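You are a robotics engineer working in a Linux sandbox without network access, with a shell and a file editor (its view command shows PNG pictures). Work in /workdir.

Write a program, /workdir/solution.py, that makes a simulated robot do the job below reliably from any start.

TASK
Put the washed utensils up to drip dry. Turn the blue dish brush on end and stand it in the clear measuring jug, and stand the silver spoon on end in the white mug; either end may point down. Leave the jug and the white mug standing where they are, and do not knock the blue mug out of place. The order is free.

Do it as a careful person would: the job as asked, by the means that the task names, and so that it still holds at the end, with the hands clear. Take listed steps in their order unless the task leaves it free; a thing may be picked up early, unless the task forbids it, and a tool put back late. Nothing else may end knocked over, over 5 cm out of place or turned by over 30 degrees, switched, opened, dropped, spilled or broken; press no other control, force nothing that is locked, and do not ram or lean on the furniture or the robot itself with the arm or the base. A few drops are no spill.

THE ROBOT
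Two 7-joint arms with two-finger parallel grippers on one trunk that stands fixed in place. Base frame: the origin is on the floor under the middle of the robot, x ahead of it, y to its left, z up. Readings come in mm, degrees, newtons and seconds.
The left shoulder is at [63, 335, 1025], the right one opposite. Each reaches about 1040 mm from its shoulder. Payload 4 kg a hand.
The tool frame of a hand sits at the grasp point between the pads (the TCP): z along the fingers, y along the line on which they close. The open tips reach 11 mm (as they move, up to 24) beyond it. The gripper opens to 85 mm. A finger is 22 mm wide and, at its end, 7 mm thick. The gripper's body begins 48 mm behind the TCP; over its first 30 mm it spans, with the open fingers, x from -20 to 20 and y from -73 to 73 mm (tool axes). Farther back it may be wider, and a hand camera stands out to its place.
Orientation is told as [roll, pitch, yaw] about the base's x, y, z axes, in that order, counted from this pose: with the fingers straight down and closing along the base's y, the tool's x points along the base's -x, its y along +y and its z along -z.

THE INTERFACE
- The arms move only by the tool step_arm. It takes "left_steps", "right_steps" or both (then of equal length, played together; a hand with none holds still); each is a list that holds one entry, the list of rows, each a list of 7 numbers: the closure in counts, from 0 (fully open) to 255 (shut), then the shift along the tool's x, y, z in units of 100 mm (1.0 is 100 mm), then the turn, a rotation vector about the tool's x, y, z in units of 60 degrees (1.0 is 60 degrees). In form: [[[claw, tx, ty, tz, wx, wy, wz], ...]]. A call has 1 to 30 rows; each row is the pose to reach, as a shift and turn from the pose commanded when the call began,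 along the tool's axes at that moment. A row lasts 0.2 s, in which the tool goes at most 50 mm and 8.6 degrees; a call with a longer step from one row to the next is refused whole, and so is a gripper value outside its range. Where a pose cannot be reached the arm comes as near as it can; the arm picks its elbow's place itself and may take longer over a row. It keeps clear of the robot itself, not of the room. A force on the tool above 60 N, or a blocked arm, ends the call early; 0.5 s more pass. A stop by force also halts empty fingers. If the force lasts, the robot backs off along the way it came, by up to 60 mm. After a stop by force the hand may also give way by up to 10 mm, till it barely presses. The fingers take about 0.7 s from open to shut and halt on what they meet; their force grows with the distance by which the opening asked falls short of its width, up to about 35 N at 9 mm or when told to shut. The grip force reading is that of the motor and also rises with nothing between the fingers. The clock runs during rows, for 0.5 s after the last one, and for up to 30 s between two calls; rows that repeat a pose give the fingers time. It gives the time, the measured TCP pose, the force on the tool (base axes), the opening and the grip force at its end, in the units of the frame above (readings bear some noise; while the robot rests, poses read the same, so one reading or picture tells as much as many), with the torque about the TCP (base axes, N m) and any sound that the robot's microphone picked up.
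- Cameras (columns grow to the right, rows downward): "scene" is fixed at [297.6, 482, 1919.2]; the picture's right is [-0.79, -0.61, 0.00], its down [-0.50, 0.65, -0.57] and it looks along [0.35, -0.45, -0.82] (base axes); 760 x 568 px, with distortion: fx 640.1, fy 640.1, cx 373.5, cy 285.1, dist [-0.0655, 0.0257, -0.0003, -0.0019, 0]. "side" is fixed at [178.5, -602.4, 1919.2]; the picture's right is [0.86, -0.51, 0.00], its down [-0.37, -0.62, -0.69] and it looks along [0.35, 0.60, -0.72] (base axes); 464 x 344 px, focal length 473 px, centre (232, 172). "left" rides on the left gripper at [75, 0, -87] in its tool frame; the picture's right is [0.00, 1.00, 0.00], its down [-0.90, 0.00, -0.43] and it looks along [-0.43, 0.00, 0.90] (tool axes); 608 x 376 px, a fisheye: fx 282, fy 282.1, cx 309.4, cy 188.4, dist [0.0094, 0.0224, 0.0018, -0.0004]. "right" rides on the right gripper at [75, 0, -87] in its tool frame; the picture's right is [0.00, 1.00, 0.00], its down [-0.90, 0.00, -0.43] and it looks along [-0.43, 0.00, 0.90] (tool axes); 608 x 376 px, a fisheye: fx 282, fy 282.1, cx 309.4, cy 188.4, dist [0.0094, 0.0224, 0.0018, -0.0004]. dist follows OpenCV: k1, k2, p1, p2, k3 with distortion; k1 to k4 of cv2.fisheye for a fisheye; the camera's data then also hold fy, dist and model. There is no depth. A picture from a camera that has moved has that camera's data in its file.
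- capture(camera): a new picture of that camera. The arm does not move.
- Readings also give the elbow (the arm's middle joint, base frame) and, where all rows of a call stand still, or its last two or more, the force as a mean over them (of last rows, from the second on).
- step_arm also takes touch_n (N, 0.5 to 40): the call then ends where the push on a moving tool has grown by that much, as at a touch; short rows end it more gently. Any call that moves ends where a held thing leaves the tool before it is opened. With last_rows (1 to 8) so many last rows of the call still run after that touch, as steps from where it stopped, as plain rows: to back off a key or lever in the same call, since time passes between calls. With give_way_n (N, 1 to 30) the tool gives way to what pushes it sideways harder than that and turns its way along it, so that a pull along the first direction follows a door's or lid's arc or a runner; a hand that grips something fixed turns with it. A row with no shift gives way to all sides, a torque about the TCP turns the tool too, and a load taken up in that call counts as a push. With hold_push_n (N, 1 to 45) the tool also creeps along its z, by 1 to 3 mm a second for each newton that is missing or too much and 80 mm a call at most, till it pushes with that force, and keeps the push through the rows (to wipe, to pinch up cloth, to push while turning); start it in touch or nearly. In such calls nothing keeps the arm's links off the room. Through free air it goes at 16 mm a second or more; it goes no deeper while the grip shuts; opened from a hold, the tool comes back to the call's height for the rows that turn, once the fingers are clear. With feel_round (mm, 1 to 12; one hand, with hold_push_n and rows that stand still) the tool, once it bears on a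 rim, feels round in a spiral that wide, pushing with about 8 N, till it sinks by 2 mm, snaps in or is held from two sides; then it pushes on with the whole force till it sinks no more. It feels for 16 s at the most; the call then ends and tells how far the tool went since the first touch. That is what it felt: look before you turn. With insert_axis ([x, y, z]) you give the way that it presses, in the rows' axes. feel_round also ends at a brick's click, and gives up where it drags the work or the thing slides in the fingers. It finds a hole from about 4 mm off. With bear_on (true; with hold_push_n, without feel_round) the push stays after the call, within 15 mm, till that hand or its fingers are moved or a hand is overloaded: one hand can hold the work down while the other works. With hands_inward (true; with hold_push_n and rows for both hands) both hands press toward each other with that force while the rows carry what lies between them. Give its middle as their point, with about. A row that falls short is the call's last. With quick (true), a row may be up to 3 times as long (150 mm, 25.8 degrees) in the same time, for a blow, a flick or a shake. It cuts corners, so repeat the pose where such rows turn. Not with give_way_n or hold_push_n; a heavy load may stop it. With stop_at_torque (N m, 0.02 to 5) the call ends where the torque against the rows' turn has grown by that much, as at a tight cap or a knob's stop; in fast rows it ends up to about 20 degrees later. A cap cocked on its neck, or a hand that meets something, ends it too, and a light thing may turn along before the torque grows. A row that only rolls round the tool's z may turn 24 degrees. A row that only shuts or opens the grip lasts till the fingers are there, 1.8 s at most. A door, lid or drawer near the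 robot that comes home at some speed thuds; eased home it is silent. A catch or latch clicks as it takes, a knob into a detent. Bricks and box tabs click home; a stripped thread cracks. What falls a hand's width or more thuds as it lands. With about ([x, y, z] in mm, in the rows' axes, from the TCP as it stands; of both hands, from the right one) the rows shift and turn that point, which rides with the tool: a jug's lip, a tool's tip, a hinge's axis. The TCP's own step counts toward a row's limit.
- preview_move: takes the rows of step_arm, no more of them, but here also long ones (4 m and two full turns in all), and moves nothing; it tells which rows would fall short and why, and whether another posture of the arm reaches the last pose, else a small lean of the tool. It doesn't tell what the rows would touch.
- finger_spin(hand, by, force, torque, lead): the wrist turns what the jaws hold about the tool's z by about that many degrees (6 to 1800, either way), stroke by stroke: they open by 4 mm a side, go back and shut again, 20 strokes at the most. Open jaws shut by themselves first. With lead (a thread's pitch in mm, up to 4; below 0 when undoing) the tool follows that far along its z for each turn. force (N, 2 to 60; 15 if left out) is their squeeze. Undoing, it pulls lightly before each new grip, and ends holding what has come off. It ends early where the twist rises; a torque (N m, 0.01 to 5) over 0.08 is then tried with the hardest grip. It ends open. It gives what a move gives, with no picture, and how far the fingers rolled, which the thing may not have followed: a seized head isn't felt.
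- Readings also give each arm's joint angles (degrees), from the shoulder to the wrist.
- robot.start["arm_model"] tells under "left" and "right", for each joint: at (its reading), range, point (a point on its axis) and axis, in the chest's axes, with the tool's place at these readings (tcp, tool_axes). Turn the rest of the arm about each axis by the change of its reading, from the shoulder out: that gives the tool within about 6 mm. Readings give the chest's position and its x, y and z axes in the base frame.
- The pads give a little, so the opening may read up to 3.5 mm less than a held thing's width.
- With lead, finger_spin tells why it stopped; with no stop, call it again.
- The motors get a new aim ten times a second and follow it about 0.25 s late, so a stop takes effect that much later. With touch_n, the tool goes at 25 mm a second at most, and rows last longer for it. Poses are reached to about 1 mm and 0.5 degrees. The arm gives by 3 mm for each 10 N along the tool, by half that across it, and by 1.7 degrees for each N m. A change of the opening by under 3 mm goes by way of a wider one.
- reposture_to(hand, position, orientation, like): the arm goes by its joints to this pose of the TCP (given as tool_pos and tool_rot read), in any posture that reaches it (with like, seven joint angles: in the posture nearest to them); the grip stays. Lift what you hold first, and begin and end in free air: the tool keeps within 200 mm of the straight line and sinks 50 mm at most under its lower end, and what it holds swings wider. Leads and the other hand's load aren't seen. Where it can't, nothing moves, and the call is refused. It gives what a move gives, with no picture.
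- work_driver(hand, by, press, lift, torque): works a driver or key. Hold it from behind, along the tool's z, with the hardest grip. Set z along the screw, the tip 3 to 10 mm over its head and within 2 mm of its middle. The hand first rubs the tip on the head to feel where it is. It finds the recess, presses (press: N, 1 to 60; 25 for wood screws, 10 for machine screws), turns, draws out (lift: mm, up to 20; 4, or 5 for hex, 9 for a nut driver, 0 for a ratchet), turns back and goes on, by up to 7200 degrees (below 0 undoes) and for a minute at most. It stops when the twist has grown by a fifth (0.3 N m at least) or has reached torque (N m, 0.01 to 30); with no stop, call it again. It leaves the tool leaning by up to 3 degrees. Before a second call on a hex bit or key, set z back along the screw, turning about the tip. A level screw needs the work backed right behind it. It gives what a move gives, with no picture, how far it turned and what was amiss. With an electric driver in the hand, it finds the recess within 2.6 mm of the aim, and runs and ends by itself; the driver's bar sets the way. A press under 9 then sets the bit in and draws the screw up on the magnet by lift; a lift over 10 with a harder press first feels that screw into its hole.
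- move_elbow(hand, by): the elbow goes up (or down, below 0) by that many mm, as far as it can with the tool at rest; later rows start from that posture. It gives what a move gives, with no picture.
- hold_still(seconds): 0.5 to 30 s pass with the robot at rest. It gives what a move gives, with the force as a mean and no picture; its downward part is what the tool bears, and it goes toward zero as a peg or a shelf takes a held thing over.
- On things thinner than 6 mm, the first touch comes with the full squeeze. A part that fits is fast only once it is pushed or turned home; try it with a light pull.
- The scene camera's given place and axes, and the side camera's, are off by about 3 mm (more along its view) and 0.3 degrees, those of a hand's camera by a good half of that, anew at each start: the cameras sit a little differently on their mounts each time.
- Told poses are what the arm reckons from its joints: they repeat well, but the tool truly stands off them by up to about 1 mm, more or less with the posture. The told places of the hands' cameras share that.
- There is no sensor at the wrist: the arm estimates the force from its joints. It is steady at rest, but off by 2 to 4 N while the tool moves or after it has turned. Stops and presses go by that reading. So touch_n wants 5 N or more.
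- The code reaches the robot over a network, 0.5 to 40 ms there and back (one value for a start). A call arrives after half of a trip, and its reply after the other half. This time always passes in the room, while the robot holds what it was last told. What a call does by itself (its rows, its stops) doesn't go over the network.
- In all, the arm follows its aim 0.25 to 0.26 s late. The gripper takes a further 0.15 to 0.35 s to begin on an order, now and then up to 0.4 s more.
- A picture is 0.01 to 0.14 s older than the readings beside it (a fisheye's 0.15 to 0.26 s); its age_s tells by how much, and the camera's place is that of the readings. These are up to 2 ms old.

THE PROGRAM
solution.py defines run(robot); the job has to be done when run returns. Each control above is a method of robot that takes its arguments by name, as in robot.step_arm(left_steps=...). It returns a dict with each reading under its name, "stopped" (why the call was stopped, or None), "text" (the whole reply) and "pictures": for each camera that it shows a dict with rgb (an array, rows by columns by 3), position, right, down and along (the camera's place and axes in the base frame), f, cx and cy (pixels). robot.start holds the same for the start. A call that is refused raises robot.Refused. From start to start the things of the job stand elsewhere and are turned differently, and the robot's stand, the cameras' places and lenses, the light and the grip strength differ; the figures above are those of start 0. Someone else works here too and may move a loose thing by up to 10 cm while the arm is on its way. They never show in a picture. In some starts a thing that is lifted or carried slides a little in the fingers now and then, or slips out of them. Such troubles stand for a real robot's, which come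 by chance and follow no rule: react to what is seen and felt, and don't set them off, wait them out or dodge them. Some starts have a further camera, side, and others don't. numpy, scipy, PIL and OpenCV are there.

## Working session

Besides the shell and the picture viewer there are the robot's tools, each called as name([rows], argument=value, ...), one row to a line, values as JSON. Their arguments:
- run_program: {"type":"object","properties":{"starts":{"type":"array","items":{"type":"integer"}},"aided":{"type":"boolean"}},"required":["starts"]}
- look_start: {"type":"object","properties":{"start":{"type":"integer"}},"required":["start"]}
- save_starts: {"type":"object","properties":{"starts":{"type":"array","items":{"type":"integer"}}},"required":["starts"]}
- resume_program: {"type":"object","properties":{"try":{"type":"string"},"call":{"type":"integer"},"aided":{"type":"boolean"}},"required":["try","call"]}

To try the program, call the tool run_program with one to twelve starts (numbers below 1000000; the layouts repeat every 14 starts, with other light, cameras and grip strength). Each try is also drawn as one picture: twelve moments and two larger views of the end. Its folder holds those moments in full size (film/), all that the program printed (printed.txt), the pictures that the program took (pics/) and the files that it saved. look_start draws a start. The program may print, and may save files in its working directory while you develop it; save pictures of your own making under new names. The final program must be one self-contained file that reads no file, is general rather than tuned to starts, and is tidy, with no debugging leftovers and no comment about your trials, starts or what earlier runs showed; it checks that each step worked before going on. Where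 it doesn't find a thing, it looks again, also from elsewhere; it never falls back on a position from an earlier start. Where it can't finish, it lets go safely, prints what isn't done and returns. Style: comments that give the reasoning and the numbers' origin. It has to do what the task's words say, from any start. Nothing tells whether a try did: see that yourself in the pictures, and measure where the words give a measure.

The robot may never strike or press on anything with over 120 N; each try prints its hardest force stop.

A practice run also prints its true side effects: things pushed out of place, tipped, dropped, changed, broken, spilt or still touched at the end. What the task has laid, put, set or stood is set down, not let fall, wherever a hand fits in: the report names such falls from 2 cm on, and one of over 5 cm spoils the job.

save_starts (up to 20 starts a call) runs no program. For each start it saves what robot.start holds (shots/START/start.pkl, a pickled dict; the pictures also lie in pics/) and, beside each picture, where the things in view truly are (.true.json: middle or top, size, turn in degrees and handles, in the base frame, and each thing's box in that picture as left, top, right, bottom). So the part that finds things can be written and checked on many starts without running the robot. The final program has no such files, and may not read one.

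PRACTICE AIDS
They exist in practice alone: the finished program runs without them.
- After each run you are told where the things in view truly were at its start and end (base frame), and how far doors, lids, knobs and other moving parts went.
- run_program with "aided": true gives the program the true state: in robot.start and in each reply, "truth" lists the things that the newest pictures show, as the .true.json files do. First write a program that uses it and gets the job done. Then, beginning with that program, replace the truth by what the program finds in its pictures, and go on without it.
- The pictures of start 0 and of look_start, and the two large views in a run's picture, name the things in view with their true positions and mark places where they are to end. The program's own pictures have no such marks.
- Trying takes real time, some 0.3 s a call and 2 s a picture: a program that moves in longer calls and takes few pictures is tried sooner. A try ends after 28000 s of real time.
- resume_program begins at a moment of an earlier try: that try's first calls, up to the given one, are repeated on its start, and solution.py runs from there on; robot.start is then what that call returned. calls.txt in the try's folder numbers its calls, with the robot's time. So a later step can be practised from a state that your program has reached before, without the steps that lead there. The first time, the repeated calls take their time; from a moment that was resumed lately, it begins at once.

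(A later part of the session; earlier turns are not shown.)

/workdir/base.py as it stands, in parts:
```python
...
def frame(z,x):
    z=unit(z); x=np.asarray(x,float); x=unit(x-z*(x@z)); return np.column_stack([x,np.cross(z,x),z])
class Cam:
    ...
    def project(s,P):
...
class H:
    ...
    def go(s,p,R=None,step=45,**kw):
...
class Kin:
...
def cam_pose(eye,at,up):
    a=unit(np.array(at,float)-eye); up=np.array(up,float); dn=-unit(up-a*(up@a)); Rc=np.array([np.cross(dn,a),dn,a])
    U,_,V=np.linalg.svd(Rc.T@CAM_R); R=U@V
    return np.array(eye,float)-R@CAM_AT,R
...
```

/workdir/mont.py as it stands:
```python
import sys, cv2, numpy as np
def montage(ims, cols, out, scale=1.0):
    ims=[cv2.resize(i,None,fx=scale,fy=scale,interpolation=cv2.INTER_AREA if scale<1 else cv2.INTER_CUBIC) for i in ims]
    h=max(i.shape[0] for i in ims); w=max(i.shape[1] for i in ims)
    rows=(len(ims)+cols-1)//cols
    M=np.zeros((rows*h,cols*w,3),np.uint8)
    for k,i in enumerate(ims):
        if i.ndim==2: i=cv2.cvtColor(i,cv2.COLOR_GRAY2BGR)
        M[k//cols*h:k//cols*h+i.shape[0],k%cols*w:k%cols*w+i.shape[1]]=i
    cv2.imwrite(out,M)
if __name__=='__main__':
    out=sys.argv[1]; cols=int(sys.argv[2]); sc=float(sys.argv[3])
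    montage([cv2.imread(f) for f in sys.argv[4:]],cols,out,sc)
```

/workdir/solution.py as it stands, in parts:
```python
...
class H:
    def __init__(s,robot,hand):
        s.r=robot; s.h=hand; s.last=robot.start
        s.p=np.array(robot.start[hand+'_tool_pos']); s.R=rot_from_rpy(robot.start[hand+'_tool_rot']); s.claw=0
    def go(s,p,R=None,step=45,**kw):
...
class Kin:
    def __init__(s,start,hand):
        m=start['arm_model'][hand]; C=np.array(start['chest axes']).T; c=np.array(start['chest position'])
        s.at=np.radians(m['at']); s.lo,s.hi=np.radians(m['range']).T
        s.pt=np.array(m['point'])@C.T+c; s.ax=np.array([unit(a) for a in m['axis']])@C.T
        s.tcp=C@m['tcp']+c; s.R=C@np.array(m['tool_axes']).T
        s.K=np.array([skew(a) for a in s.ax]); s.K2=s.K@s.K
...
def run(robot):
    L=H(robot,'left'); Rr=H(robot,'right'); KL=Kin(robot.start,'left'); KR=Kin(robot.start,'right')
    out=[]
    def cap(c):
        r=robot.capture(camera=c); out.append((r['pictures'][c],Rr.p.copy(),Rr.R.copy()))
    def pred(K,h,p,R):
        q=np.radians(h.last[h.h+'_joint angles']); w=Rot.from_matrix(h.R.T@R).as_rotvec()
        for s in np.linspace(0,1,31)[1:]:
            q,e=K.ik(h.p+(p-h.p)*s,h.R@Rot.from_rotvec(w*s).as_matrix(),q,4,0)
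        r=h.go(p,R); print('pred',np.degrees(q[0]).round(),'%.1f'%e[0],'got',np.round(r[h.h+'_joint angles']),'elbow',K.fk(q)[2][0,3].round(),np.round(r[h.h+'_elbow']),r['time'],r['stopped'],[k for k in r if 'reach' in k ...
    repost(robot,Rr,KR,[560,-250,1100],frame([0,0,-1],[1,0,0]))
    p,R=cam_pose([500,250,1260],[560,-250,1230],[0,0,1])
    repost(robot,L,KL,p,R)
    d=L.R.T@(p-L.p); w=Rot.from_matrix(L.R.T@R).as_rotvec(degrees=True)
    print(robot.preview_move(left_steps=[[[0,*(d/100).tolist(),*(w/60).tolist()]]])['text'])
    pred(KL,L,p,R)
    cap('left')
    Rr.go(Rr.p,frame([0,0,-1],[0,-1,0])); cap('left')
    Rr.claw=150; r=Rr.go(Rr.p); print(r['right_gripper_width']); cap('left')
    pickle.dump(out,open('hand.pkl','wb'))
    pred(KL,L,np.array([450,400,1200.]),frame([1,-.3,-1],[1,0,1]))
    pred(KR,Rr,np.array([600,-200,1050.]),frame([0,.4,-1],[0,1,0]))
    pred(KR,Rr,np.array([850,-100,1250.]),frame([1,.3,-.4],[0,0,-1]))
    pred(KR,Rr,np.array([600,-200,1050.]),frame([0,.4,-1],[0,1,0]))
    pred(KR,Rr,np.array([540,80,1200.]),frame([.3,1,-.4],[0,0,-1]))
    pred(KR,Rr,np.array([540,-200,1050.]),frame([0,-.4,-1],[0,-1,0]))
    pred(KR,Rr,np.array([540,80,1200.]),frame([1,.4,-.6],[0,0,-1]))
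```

run_program(starts=[3], aided=true)

```text
start 3: the program ran to its end; ended at 46 s after 18 calls; force stops 0; side effects: none; picture: runs/009_start3/film.png
truly, at the start (base frame, mm): dish brush middle [616.0, -120.0, 930.0], turned -90.0 degrees; measuring jug middle [946.0, -172.0, 982.0], turned -64.0 degrees; spoon middle [541.0, -235.0, 919.0], turned 88.0 degrees; mug middle [519.0, 133.0, 957.0], turned -102.0 degrees; mug middle [561.0, 300.0, 957.0], turned 10.0 degrees
truly, at the end (base frame, mm): dish brush middle [616.0, -120.0, 930.0], turned -90.0 degrees; measuring jug middle [946.0, -172.0, 982.0], turned -64.0 degrees; spoon middle [541.0, -235.0, 919.0], turned 88.0 degrees; mug middle [519.0, 133.0, 957.0], turned -102.0 degrees; mug middle [561.0, 300.0, 957.0], turned 10.0 degrees
truly, parts that move: kettle switch turns from 0 (shut) to 14 (open) degrees: 0 at the start, 0 to 0 on the way, 0 at the end; kettle lid turns from 0 (shut) to 82 (open) degrees: -0 at the start, -0 to -0 on the way, -0 at the end; top sink unit drawer slides from 0 (shut) to 475 (open) mm: 0 at the start, 0 to 0 on the way, 0 at the end
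right t 8.7 want [10. 27.  1. 61. -1. 92. -8.] err 0.0 got [10. 27.  3. 61. -1. 92. -8.] dp [-0.4  0.3 -0.5] fk [ 0.1 -0.4  0. ] None
refused it found no way there; nothing moved [ 513.  142. 1223.] [-38.  43. -38. 108. -87.  88. 143.] 3.9232103857933285e-13
every row is in reach
pred [-31.  40. -27. 108. -91.  96. 144.] 0.0 got [-32.  40. -27. 108. -91.  96. 144.] elbow [ 285.  473. 1350.] [ 283.  475. 1351.] 15.1 None []
35.6
pred [-58. -13. -15. 106. -47.  67.  60.] 0.0 got [-57. -13. -13. 106. -47.  66.  60.] elbow [   6.  251. 1435.] [   2.  252. 1434.] 22.6 None []
pred [ -9.  35. -20.  64. -11.  80.  84.] 0.0 got [ -9.  35. -21.  64. -10.  80.  84.] elbow [ 293. -372. 1373.] [ 293. -374. 1372.] 27.8 None []
pred [  2.  34. -28.  62.  42.  21. 151.] 0.0 got [  2.  34. -28.  62.  42.  21. 151.] elbow [ 295. -328. 1374.] [ 295. -329. 1374.] 31.7 None []
pred [ -9.  35. -21.  64. -10.  80.  84.] 0.0 got [-10.  34. -22.  64. -10.  80.  83.] elbow [ 293. -374. 1372.] [ 292. -375. 1373.] 35.7 None []
pred [ -25.   59. -105.   93.   61.   32.  173.] 20.9 got [ -24.   61. -107.   93.   64.   34.  175.] elbow [ 380. -494. 1244.] [ 387. -494. 1233.] 40.7 None []
pred [ -1.  61. -97.  55.  75. 115. 173.] 305.8 got [  -6.   79. -144.   82.   91.   95.  175.] elbow [ 425. -347. 1234.] [ 468. -387. 1111.] 42.6 None ['right hand out of reach, approached as far as the arm can']
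pred [   6.   53. -107.   93.  112.   93.  101.] 0.0 got [   0.   56. -137.  100.  149.  100.   62.] elbow [ 391. -310. 1284.] [ 405. -346. 1266.] 45.8 None []
```

```bash
cd /workdir; cat > t2.py <<'E'
from base import *
from mont import montage
ims=[]
for k,(p,t,R) in enumerate(pickle.load(open('runs/009_start3/hand.pkl','rb'))):
    cam=Cam(p); ax=0 if k==0 else 1
    U,V=np.meshgrid(np.arange(-160,160,.7),np.arange(-380,50,.7))
    P=t+U[...,None]*R[:,ax]+V[...,None]*R[:,2]; uv=cam.project(P).astype(np.float32)
    o=cv2.remap(cam.rgb,uv[...,0],uv[...,1],cv2.INTER_CUBIC)[...,::-1].copy(); o=(255*(o/255.)**.6).astype(np.uint8)
    for u in range(-150,160,50):
        x=int((u+160)/.7); cv2.line(o,(x,0),(x,2000),(0,255,0),1); cv2.putText(o,str(u),(x,12),0,.4,(0,0,255))
    for v in range(-350,50,50):
        y=int((v+380)/.7); cv2.line(o,(0,y),(2000,y),(0,255,0),1); cv2.putText(o,str(v),(0,y),0,.4,(0,0,255))
    ims.append(o)
montage(ims,3,'v/a.png')
E
python3 t2.py
```

```text
(no output)
```

View /workdir/v/a.png

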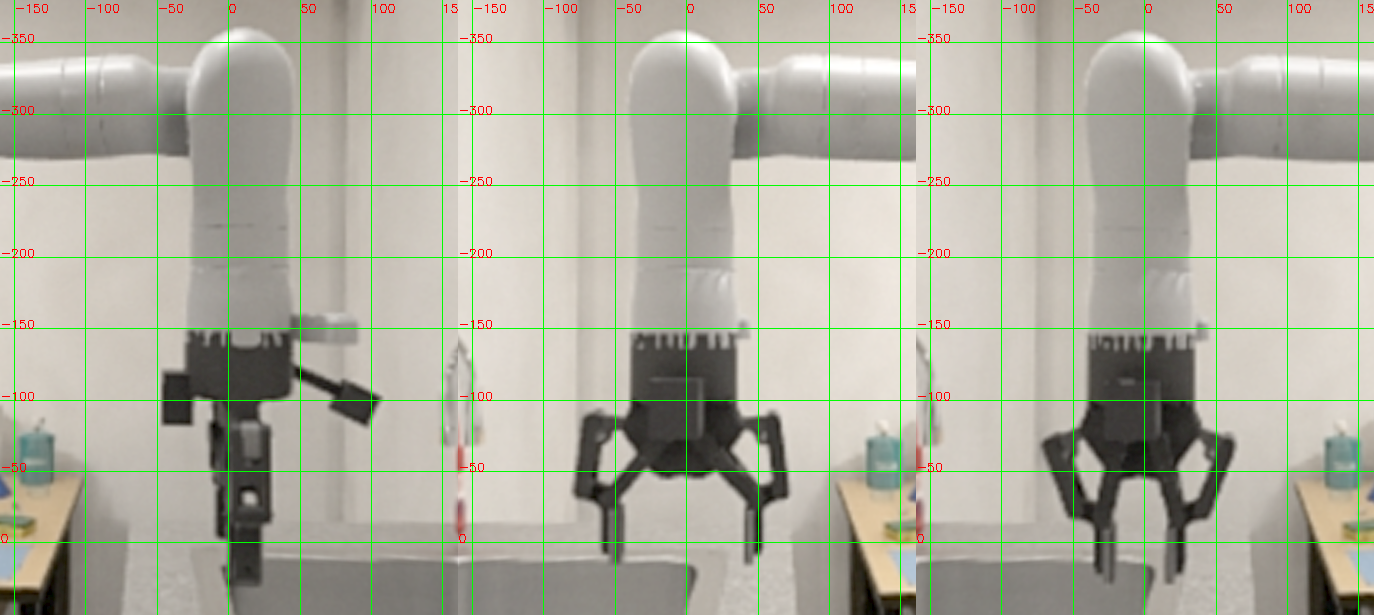

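```bash
cd /workdir; cat base.py > solution.py; cat >> solution.py <<'E'
def run(robot):
    L=H(robot,'left'); Rr=H(robot,'right'); KL=Kin(robot.start,'left'); KR=Kin(robot.start,'right')
    out=[]
    def cap(c):
        robot.hold_still(seconds=.5); r=robot.capture(camera=c); out.append((r['pictures'][c],r['truth']))
    L.go([300,350,1246])
    Rr.go([330,-200,1246],frame([0,0,-1],[0,-1,0])); Rr.go([400,-200,1246],frame([.5,0,-1],[1,0,0]))
    for eye,at in [([540,-235,1130],[541,-235,910]),([616,-120,1150],[616,-120,910]),([500,-235,1100],[541,-235,910]),([430,-200,1030],[560,-200,925]),([440,-120,1030],[616,-120,925]),([600,-172,1150],[946,-172,980]),([700,-172,1300],[946,-172,980])]:
        Rr.go(*cam_pose(eye,at,[1,0,1])); print(Rr.last['right_joint angles'],Rr.last['stopped'],Rr.last['right_tool_pos']); cap('right')
    pickle.dump(out,open('prof.pkl','wb'))
E
```

```text
(no output)
```

run_program(starts=[3], aided=true)

```text
start 3: the program ran to its end; ended at 25 s after 24 calls; force stops 0; side effects: none; picture: runs/010_start3/film.png
truly, at the start (base frame, mm): dish brush middle [616.0, -120.0, 930.0], turned -90.0 degrees; measuring jug middle [946.0, -172.0, 982.0], turned -64.0 degrees; spoon middle [541.0, -235.0, 919.0], turned 88.0 degrees; mug middle [519.0, 133.0, 957.0], turned -102.0 degrees; mug middle [561.0, 300.0, 957.0], turned 10.0 degrees
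truly, at the end (base frame, mm): dish brush middle [616.0, -120.0, 930.0], turned -90.0 degrees; measuring jug middle [946.0, -172.0, 982.0], turned -64.0 degrees; spoon middle [541.0, -235.0, 919.0], turned 88.0 degrees; mug middle [519.0, 133.0, 957.0], turned -102.0 degrees; mug middle [561.0, 300.0, 957.0], turned 10.0 degrees
truly, parts that move: top sink unit drawer slides from 0 (shut) to 475 (open) mm: 0 at the start, 0 to 0 on the way, 0 at the end
[-30.9, 40.5, -104.4, 114.2, 40.1, 79.8, 151.9] None [305.5, -165.4, 991.3]
[-49.7, 54.7, -111.2, 115.1, 49.8, 90.2, 164.7] None [361.8, -291.8, 975.4]
[-10.8, 47.0, -90.5, 103.8, 42.1, 90.7, 148.4] None [321.8, -139.0, 968.5]
[16.9, 62.0, -55.7, 73.8, 36.1, 117.7, 161.5] None [361.7, -143.1, 924.4]
[18.4, 59.5, -40.2, 71.2, 34.8, 117.3, 175.5] None [396.1, -186.0, 922.6]
[4.1, 42.5, -45.0, 114.7, 28.3, 99.6, 166.2] None [240.5, -332.3, 950.5]
[-67.4, 33.9, -114.3, 126.3, 30.1, 105.3, 175.4] None [181.0, -424.0, 1025.5]
```

```bash
mkdir -p /workdir/src; cd /workdir/src; cat > 00_head.py <<'E'
"""Stand the dish brush in the measuring jug and the spoon in the white mug.

Lengths are in mm and angles in radians, in the base frame, unless a name or comment says otherwise.
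"""
from dataclasses import dataclass

import cv2
import numpy as np
from scipy import ndimage
from scipy.optimize import minimize
from scipy.spatial import ConvexHull
from scipy.spatial.transform import Rotation, Slerp

UP = np.array([0.0, 0.0, 1.0])


class Setback(Exception):
    """A step did not work out; the caller looks again and has another go."""


# ---------------------------------------------------------------- geometry

def norm(v):
    return np.linalg.norm(v, axis=-1)


def unit(v):
    v = np.asarray(v, float)
    return v / (norm(v)[..., None] + 1e-12)


def turn(rotvec):
    """Rotation matrices for rotation vectors of any leading shape."""
    rotvec = np.asarray(rotvec, float)
    return Rotation.from_rotvec(rotvec.reshape(-1, 3)).as_matrix().reshape(rotvec.shape + (3,))


def turn_vector(matrix):
    return Rotation.from_matrix(matrix.reshape(-1, 3, 3)).as_rotvec().reshape(matrix.shape[:-1])


def rotate(matrix, v):
    return (matrix @ np.asarray(v, float)[..., None])[..., 0]


def transposed(matrix):
    return np.swapaxes(matrix, -1, -2)


def heading(angle):
    """Level unit vectors at these angles from the base's x."""
    return np.stack([np.cos(angle), np.sin(angle), np.zeros_like(angle, float)], -1)


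def bearing(v):
    return np.arctan2(v[..., 1], v[..., 0])


def ease(s, begin=0.0, end=1.0):
    """Goes smoothly from 0 to 1 while s goes from begin to end."""
    s = np.clip((s - begin) / (end - begin), 0, 1)
    return s * s * (3 - 2 * s)


E
cat > 20_arm.py <<'E'
# ---------------------------------------------------------------- arms

TOOL_AT_ZERO = np.diag([-1.0, 1.0, -1.0])       # the tool's axes where roll, pitch and yaw read 0
FULL_OPENING = 85.0
TIP_REACH = 24.0                                # the most that the fingertips stand beyond the TCP
FINGER_HALF_WIDTH = 11.0
CAMERA_PLACE = np.array([75.0, 0.0, -87.0])     # the hand's camera, in the tool frame
CAMERA_AXES = np.array([[0, 1, 0], [-0.902, 0, -0.431], [-0.431, 0, 0.902]])

# Balls (x, y, z, radius in the tool frame) that cover the hand, measured on pictures of it.
HAND_BALLS = np.array([
    [0, 24, 8, 14], [0, -24, 8, 14],                                    # fingertips, half open
    [0, 34, -24, 20], [0, -34, -24, 20], [0, 48, -64, 25], [0, -48, -64, 25],      # their links
    [0, 0, -78, 35], [0, 0, -120, 44], [0, 0, -170, 44], [0, 0, -220, 44],         # body
    [0, 0, -265, 44], [0, 0, -309, 50],                                 # wrist
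    [80, 0, -99, 27], [58, 24, -150, 28], [58, -24, -150, 28], [-40, 0, -102, 28],  # camera, boxes
], float)
TIP_BALLS = 2
LINK_RADIUS = 52.0
LINK_STATIONS = np.linspace(0, 1, 6)[:, None]
BALL_RADII = np.concatenate([HAND_BALLS[:, 3], np.full(2 * len(LINK_STATIONS), LINK_RADIUS)])


class Arm:
    """One arm: its kinematics (for whole batches of postures) and its moves."""

    def __init__(self, link, name):
        self.link, self.name = link, name
        start = link.robot.start
        model = start["arm_model"][name]
        chest, origin = np.array(start["chest axes"]).T, np.array(start["chest position"])
        self.zero = np.radians(model["at"])
        self.low, self.high = np.radians(model["range"]).T
        self.points = np.array(model["point"]) @ chest.T + origin
        self.axes = unit(model["axis"]) @ chest.T
        self.crosses = np.cross(np.eye(3), self.axes[:, None])
        self.tcp = chest @ model["tcp"] + origin
        self.tool = Rotation.from_matrix(chest @ np.array(model["tool_axes"]).T).as_matrix()
        self.shoulder = self.points[1]
        self.claw = 0

    def read(self, what):
        return np.array(self.link.latest[f"{self.name}_{what}"], float)

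    @property
    def joints(self):
        return np.radians(self.read("joint angles"))

    @property
    def pose(self):
        rot = Rotation.from_euler("xyz", self.read("tool_rot"), degrees=True).as_matrix()
        return self.read("tool_pos"), rot @ TOOL_AT_ZERO

    @property
    def opening(self):
        return float(self.read("gripper_width"))

    def forward(self, q):
        """The TCP, the tool's axes, and each joint's point and axis."""
        change = q - self.zero
        rot, shift, points, axes = np.eye(3), np.zeros(change.shape[:-1] + (3,)), [], []
        for i, cross in enumerate(self.crosses):
            points.append(rot @ self.points[i] + shift)
            angle = change[..., i, None, None]
            rot = rot @ (np.eye(3) + np.sin(angle) * cross + (1 - np.cos(angle)) * (cross @ cross))
            axes.append(rot @ self.axes[i])
            shift = points[-1] - rot @ self.points[i]
        return rot @ self.tcp + shift, rot @ self.tool, np.stack(points, -2), np.stack(axes, -2)

    def balls(self, q):
        """The centres that go with BALL_RADII."""
        place, rot, points, _ = self.forward(q)
        shoulder, elbow, wrist = (points[..., i, None, :] for i in (1, 3, 5))
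        return np.concatenate([place[..., None, :] + HAND_BALLS[:, :3] @ transposed(rot),
                               wrist + (elbow - wrist) * LINK_STATIONS,
                               elbow + (shoulder - elbow) * LINK_STATIONS], -2)

    def strain(self, q):
        """Near 0 with the joints mid-range; 1 for each joint at its end."""
        return (((2 * q - self.low - self.high) / (self.high - self.low)) ** 8).sum(-1)

    def _step(self, q, place, rot, relax=0.0):
        """One least-squares step toward a pose, and the miss before it (a radian counts 300 mm).

        With relax, the arm's spare freedom raises the elbow and leaves the joints' ends.
        """
        now, now_rot, points, axes = self.forward(q)
        miss = np.concatenate([(place - now) / 300, turn_vector(rot @ transposed(now_rot))], -1)
        size = norm(miss)
        miss *= np.minimum(1, 0.4 / (size + 1e-9))[..., None]
        columns = np.concatenate([np.cross(axes, now[..., None, :] - points) / 300, axes], -1)
        wish = np.zeros_like(q)
        if relax:
            wish -= 1.5 * relax * ((2 * q - self.low - self.high) / (self.high - self.low)) ** 5
            lever = points[..., 3:4, :] - points[..., :3, :]
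            wish[..., :3] += relax * np.cross(axes[..., :3, :], lever)[..., 2] / 420
        jacobian = transposed(columns)
        rest = miss - rotate(jacobian, wish)
        change = wish + (columns @ np.linalg.solve(jacobian @ columns + 1e-3 * np.eye(6), rest[..., None]))[..., 0]
        return np.clip(q + change, self.low + 0.02, self.high - 0.02), 300 * size

    def solve(self, place, rot):
        """Elbow-up postures for a batch of poses, and by how much each misses."""
        q = np.tile(np.radians([0.0, 25, 0, 75, 0, 60, 0]), (len(place), 1))
        home = self.forward(q[0])[0]
        q[:, 0] = (bearing(place - self.shoulder) - bearing(home - self.shoulder)) * self.axes[0, 2]
        _, guess, _, axes = self.forward(q)
        roll = turn_vector(rot @ transposed(guess))
        q[:, 6] = np.clip((roll * axes[:, 6]).sum(-1), self.low[6] + 0.3, self.high[6] - 0.3)
        for k in range(45):
            q, miss = self._step(q, place, rot, relax=0.15 if k < 36 else 0.0)
        return q, miss

    def track(self, q, places, rots):
        """The postures along tool paths (steps first), and each path's worst miss.

        The controller follows rows by the least change of its joints, so doing the same here
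        tells where the elbow and the wrist will be.
        """
        q = np.broadcast_to(q, places.shape[1:-1] + (7,))
        postures, worst = [], 0.0
        for place, rot in zip(places, rots):
            for _ in range(3):
                q, miss = self._step(q, place, rot)
            postures.append(q)
            worst = np.maximum(worst, miss)
        return np.array(postures), worst

    def _rows(self, places, rots, **options):
        here, rot = self.pose
        shifts, turns = (places - here) @ rot / 100, np.degrees(turn_vector(rot.T @ rots)) / 60
        rows = [[self.claw, *shift.tolist(), *w.tolist()] for shift, w in zip(shifts, turns)]
        return self.link.call("step_arm", **{f"{self.name}_steps": [rows]}, **options)

    def follow(self, places, rots, pace=1.0, **options):
        """Go from here along a path; pace 1 is just under a row's limit. Tells why it stopped, if it did."""
        here, rot = self.pose
        places, rots = np.concatenate([[here], places]), np.concatenate([[rot], rots])
        angles = np.degrees(norm(turn_vector(transposed(rots[:-1]) @ rots[1:])))
        effort = np.maximum(norm(np.diff(places, axis=0)) / 44, angles / 7.5) + 1e-6
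        done = np.concatenate([[0], np.cumsum(effort)])
        marks = np.linspace(0, done[-1], int(np.ceil(done[-1] / pace)) + 1)[1:]
        places = np.stack([np.interp(marks, done, column) for column in places.T], -1)
        rots = Slerp(done, Rotation.from_matrix(rots))(marks).as_matrix()
        # Rows are turns from the call's first pose, so one call must stay under half a turn.
        for part in np.array_split(np.arange(len(marks)), int(np.ceil(len(marks) / min(30, 21 / pace)))):
            stopped = self._rows(places[part], rots[part], **options)["stopped"]
            if stopped:
                return stopped
            if norm(self.pose[0] - places[part[-1]]) > 12:
                return "the arm fell short"
        return None

    def shift(self, by, pace=0.5, **options):
        here, rot = self.pose
        return self.follow([here + by], [rot], pace, **options)

    def set_opening(self, width):
        self.claw = int(round(255 * (1 - width / FULL_OPENING)))
        self.link.call("step_arm", **{f"{self.name}_steps": [[[self.claw, 0, 0, 0, 0, 0, 0]] * 2]})


class Link:
    """The robot, its arms and its newest readings."""

    def __init__(self, robot):
        self.robot, self.latest = robot, robot.start
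        self.arms = [Arm(self, "left"), Arm(self, "right")]
        self.fixed_cameras = [name for name in ("scene", "side") if name in robot.start["pictures"]]

    def call(self, control, **arguments):
        self.latest = getattr(self.robot, control)(**arguments)
        return self.latest

    def other(self, arm):
        return self.arms[1 - self.arms.index(arm)]


E
cat > 30_room.py <<'E'
# ---------------------------------------------------------------- room and free moves

class Room:
    """What the arms must keep clear of: the counter, upright cylinders on it, a fence, each other."""

    def __init__(self, link, top):
        self.link, self.top = link, top
        self.posts = {}                     # name: rows of x, y, radius, height over the counter
        self.fence = np.zeros((0, 3))       # outward normal and offset of each side
        self.unseen_height = 0.0            # kept free over the whole counter while it is unexplored

    def gaps(self, centres, radii, skip=()):
        """Each ball's distance from the posts and the fence."""
        gap = np.full(centres.shape[:-1], 500.0)
        for name, posts in self.posts.items():
            for x, y, radius, height in posts if name not in skip else ():
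                out = np.hypot(centres[..., 0] - x, centres[..., 1] - y) - radius
                over = centres[..., 2] - self.top - height
                gap = np.minimum(gap, np.where((out > 0) & (over > 0), np.hypot(out, over), np.maximum(out, over)))
        if len(self.fence):
            gap = np.minimum(gap, -(centres[..., :2] @ self.fence[:, :2].T + self.fence[:, 2]).max(-1))
        return gap - radii

    def arm_gap(self, arm, q, skip=(), tips_down=False, alone=False):
        """The least clearance of an arm in each posture; tips_down lets the fingertips reach the counter."""
        centres = arm.balls(q)
        gaps = self.gaps(centres, BALL_RADII, skip)
        over = centres[..., 2] - self.top - BALL_RADII
        over[..., :len(HAND_BALLS)] -= self.unseen_height
        if tips_down:
            over[..., :TIP_BALLS] = np.inf
        gap = np.minimum(gaps, over).min(-1)
        if alone:
            return gap
        # The controller keeps a berth of its own between the arms: 50 mm more stays out of it.
        other = self.link.other(arm)
        for centre, radius in zip(other.balls(other.joints), BALL_RADII):
            gap = np.minimum(gap, (norm(centres - centre) - BALL_RADII).min(-1) - radius - 50)
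        return gap


ROUTE_GAP = 22.0        # covers the corners that the lagging arm cuts and the error of what was seen
REACH_MISS = 3.0


def plan_route(room, arm, goal):
    """A clear tool path to a posture, straight in the joints or by way of another posture, or None.

    Also gives the posture that the arm will really end in.
    """
    start = arm.joints
    ends = np.array([start, goal])
    places, rots = arm.forward(ends)[:2]
    raised = ends
    for _ in range(12):
        raised = arm._step(raised, places + 110 * UP - 40 * rots[:, :, 2], rots)[0]
    middle = (start + goal) / 2
    detours = np.random.default_rng(0).normal(middle - [0, 0.25, 0, 0, 0, 0, 0], 0.3, (24, 7))
    detours = np.clip(detours, arm.low + 0.1, arm.high - 0.1)
    ways = [(middle, middle), (raised[0], raised[0]), (raised[1], raised[1]), (raised[0], raised[1])]
    ways += [(q, q) for q in detours] + [(raised[0], q) for q in detours[:8]] + [(q, raised[1]) for q in detours[8:16]]
    s = np.linspace(0, 1, 15)[1:, None]
    paths = np.stack([np.concatenate([a + (b - a) * s for a, b in ((start, u), (u, v), (v, goal))])
                      for u, v in ways], 1)
    places, rots = arm.forward(paths)[:2]
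    postures, miss = arm.track(start, places, rots)
    gaps = room.arm_gap(arm, postures)
    # A tight place at either end may be left or entered, as long as the way there is no tighter.
    from_start, to_goal = norm(places - places[0]), norm(places - places[-1])
    needed = np.minimum(ROUTE_GAP, np.minimum(room.arm_gap(arm, start) + from_start / 8,
                                              np.maximum(gaps[-1], 3) + to_goal / 8) - 2)
    cost = norm(np.diff(paths, axis=0)).sum(0) + arm.strain(postures).max(0) + arm.strain(postures[-1])
    cost += np.maximum(0, 50 - gaps).mean(0) / 15
    cost[(miss > REACH_MISS) | (gaps < needed).any(0)] = np.inf
    best = np.argmin(cost)
    return None if np.isinf(cost[best]) else (places[:, best], rots[:, best], postures[-1, best])


def camera_poses(eyes, target, upward):
    """Tool poses from which the hand's camera looks at a point, the picture's top toward upward."""
    along = unit(target - eyes)
    right = unit(np.cross(along, upward))
    rots = np.stack([right, np.cross(along, right), along], -1) @ CAMERA_AXES
    rots = Rotation.from_matrix(rots).as_matrix()
    return eyes - rots @ CAMERA_PLACE, rots


E
cd /workdir; cat > dev_prof.py <<'E'
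import pickle
def run(robot):
    link=Link(robot); L,Rr=link.arms; room=Room(link,910); out=[]
    room.posts={t['name']+str(i):[(*t['centre'][:2],80,t['size'][2])] for i,t in enumerate(robot.start['truth']) if t['name'] in('mug','measuring jug')}
    def go(arm,eye,at,up):
        p,R=camera_poses(np.array([eye],float),np.array(at,float),np.array(up,float)); q,m=arm.solve(p,R)
        r=plan_route(room,arm,q[0])
        if r is None or m[0]>1: print('no',eye,m,np.degrees(q).round(),room.arm_gap(arm,q)); return
        st=arm.follow(r[0],r[1]); print(np.degrees(q[0]).round(),np.degrees(r[2]).round(),np.degrees(arm.joints).round(),st,link.latest['time'])
        link.call('hold_still',seconds=.5); r=robot.capture(camera=arm.name); out.append((r['pictures'][arm.name],r['truth']))
    go(L,[420,400,1400],[700,0,910],[0,0,1])
    for eye,at in [([530,-235,1130],[541,-235,910]),([606,-120,1150],[616,-120,910]),([450,-235,1080],[541,-235,910]),([600,-172,1150],[946,-172,980]),([750,-172,1300],[946,-172,980]),([490,100,1220],[520,150,910])]:
        go(Rr,eye,at,[1,0,1])
    go(Rr,[720,-190,965],[550,-190,915],[0,0,-1])
    go(Rr,[430,-190,975],[560,-190,935],[0,0,-1])
    go(Rr,[440,-190,1040],[560,-190,925],[0,0,1])
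    pickle.dump(out,open('prof.pkl','wb'))
E
cat src/00_head.py src/20_arm.py src/30_room.py dev_prof.py > solution.py; python3 - <<'E'
import pickle,time
exec(open('solution.py').read())
class Rb: start=pickle.load(open('shots/3/start.pkl','rb'))
link=Link(Rb); L,Rr=link.arms; room=Room(link,910)
for arm,eye,at,up in [(L,[420,400,1400],[700,0,910],[0,0,1]),(Rr,[530,-235,1130],[541,-235,910],[1,0,1]),(Rr,[430,-190,975],[560,-190,935],[0,0,-1]),(Rr,[440,-190,1040],[560,-190,925],[0,0,1])]:
    t=time.time(); p,R=camera_poses(np.array([eye],float),np.array(at,float),np.array(up,float)); q,m=arm.solve(p,R); r=plan_route(room,arm,q[0])
    print(np.degrees(q).round(),m,r and np.degrees(r[2]).round(),room.arm_gap(arm,q),time.time()-t)
E
```

```text
[[-59.   5. -10.  93. -68. 100. 102.]] [2.5897837e-13] [-17.   4.  36.  94. -70. 104. 103.] [62.9] 0.15155839920043945
[[ 20.   5.   2. 114.  14.  34. -27.]] [6.97130688e-13] [ 23.   5.   6. 114.  13.  34. -26.] [62.9] 0.1367485523223877
[[ 81.  25.  69. 130.  48.  -8. 107.]] [2.38537107e-13] [ 39.  14.  13. 129. 110.  18.  48.] [41.814618] 0.12626242637634277
[[ 56.  40.  17. 144. -37. -74. -17.]] [94.38391978] [ 57.  40.  18. 144. -36. -74. -17.] [21.3466763] 0.1352245807647705
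```

run_program(starts=[3], aided=true)

```text
start 3: the program ran to its end; ended at 36 s after 23 calls; force stops 0; side effects: none; picture: runs/011_start3/film.png
truly, at the start (base frame, mm): dish brush middle [616.0, -120.0, 930.0], turned -90.0 degrees; measuring jug middle [946.0, -172.0, 982.0], turned -64.0 degrees; spoon middle [541.0, -235.0, 919.0], turned 88.0 degrees; mug middle [519.0, 133.0, 957.0], turned -102.0 degrees; mug middle [561.0, 300.0, 957.0], turned 10.0 degrees
truly, at the end (base frame, mm): dish brush middle [616.0, -120.0, 930.0], turned -90.0 degrees; measuring jug middle [946.0, -172.0, 982.0], turned -64.0 degrees; spoon middle [541.0, -235.0, 919.0], turned 88.0 degrees; mug middle [519.0, 133.0, 957.0], turned -102.0 degrees; mug middle [561.0, 300.0, 957.0], turned 10.0 degrees; top sink unit drawer middle [718.0, 87.0, 779.0], slid to 0.0 (shut 0.0, open 475.0); kettle switch middle [794.0, 142.0, 948.0], turned to 0.0 degrees (shut 0.0, open 14.0)
truly, parts that move: kettle switch turns from 0 (shut) to 14 (open) degrees: 0 at the start, 0 to 0 on the way, 0 at the end; top sink unit drawer slides from 0 (shut) to 475 (open) mm: 0 at the start, 0 to 0 on the way, 0 at the end; kettle lid turns from 0 (shut) to 82 (open) degrees: -0 at the start, -0 to -0 on the way, -0 at the end; tap spout turns from 0 (shut) to 60 (open) degrees: 0 at the start, 0 to 0 on the way, 0 at the end
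[-59.   5. -10.  93. -68. 100. 102.] [-17.   4.  36.  94. -70. 104. 103.] [-18.   4.  34.  94. -70. 104. 103.] None 5.3
[ 20.   5.   2. 114.  14.  34. -27.] [ 23.   5.   6. 114.  13.  34. -26.] [ 21.   5.   4. 114.  14.  34. -27.] None 12.6
[ 34.  19.   6.  92.  15.  45. -37.] [ 31.  19.   2.  92.  17.  46. -38.] [ 30.  19.   2.  92.  18.  46. -39.] None 15.2
no [450, -235, 1080] [29.53522788] [[ -7.  13. -42. 144. -53. -43.  31.]] [55.1743216]
[ 42.  36.  21. 125. -26. -65.  -2.] [ 63.  45.  54. 125. -19. -56. -26.] [ 63.  45.  53. 125. -19. -56. -25.] None 19.4
[ 26.  25.  12.  74.  22.  28. -32.] [ 32.  25.  21.  74.  12.  27. -25.] [ 31.  26.  20.  74.  12.  28. -25.] None 23.0
[ 61.  21.   7.  79.  19.  54. -57.] [ 67.  21.  16.  79.  14.  53. -53.] [ 66.  20.  15.  80.  15.  53. -54.] None 27.2
no [720, -190, 965] [332.46535307] [[  6.  99.   8.   3. -31. 116. -41.]] [-260.2148846]
[ 81.  25.  69. 130.  48.  -8. 107.] [ 43.  14.  18. 129. 112.  17.  46.] [ 43.  14.  17. 129. 110.  17.  48.] None 34.7
no [440, -190, 1040] [94.38391978] [[ 56.  40.  17. 144. -37. -74. -17.]] [21.3466763]
```

```bash
cd /workdir; cat > t2.py <<'E'
from base import *
from mont import montage
D=pickle.load(open('runs/011_start3/prof.pkl','rb'))
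def rect(p,o,a,b,u0,u1,v0,v1,res,g=20,tint=False):
    cam=Cam(p); U,V=np.meshgrid(np.arange(u0,u1,res),np.arange(v1,v0,-res))
    uv=cam.project(np.array(o)+U[...,None]*np.array(a)+V[...,None]*np.array(b)).astype(np.float32)
    im=cam.rgb
    if tint:
        l=np.log(cv2.GaussianBlur(im.astype(np.float32),(0,0),1.)+5); t=l[...,1]-l[...,0]*.7-l[...,2]*.3; t-=np.median(t); im=np.repeat(np.clip(100+t*2000,0,255).astype(np.uint8)[...,None],3,2)
    o=cv2.remap(im,uv[...,0],uv[...,1],cv2.INTER_CUBIC)[...,::-1].copy()
    for u in range(-200,200,g):
        if u0<u<u1:
            cv2.putText(o,str(u),(int((u-u0)/res),10),0,.35,(0,0,255))
            for v in range(-200,200,10): cv2.circle(o,(int((u-u0)/res),int((v1-v)/res)),1,(0,255,0) if v else (0,0,255),-1)
    return o
a=np.radians(88); d=[np.cos(a),np.sin(a),0]; n=[-np.sin(a),np.cos(a),0]
A=[rect(D[1][0],[541,-235,920],d,n,-135,135,-32,32,.3),rect(D[-1][0],[541,-235,910],d,[0,0,1],-135,135,-15,49,.3),
rect(D[2][0],[616,-120,930],[0,-1,0],[1,0,0],-135,135,-32,32,.3),rect(D[-1][0],[616,-120,910],[0,-1,0],[0,0,1],-135,135,-15,49,.3)]
montage(A,2,'v/a.png')
ja=np.array([946,-172,910])-15*np.array([np.cos(np.radians(-64)),np.sin(np.radians(-64)),0]); print(ja)
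ma=np.array([519,133,910])-19*np.array([np.cos(np.radians(-102)),np.sin(np.radians(-102)),0]); print(ma)
B=[rect(D[3][0],ja,[0,-1,0],[0,0,1],-110,110,-40,180,.5,tint=True),rect(D[4][0],ja+[0,0,145],[0,-1,0],[1,0,0],-110,110,-110,110,.5,tint=True),rect(D[5][0],ma+[0,0,95],[0,-1,0],[1,0,0],-88,88,-88,88,.4),cv2.resize(D[-1][0]['rgb'][...,::-1],None,fx=.72,fy=.72)]
montage(B,4,'v/b.png')
a=cv2.imread('v/a.png'); b=cv2.imread('v/b.png'); montage([a,b],1,'v/a.png')
E
python3 t2.py
```

```text
[ 939.4244328  -158.51808931  910.        ]
[522.95032213 151.58480441 910.        ]
```

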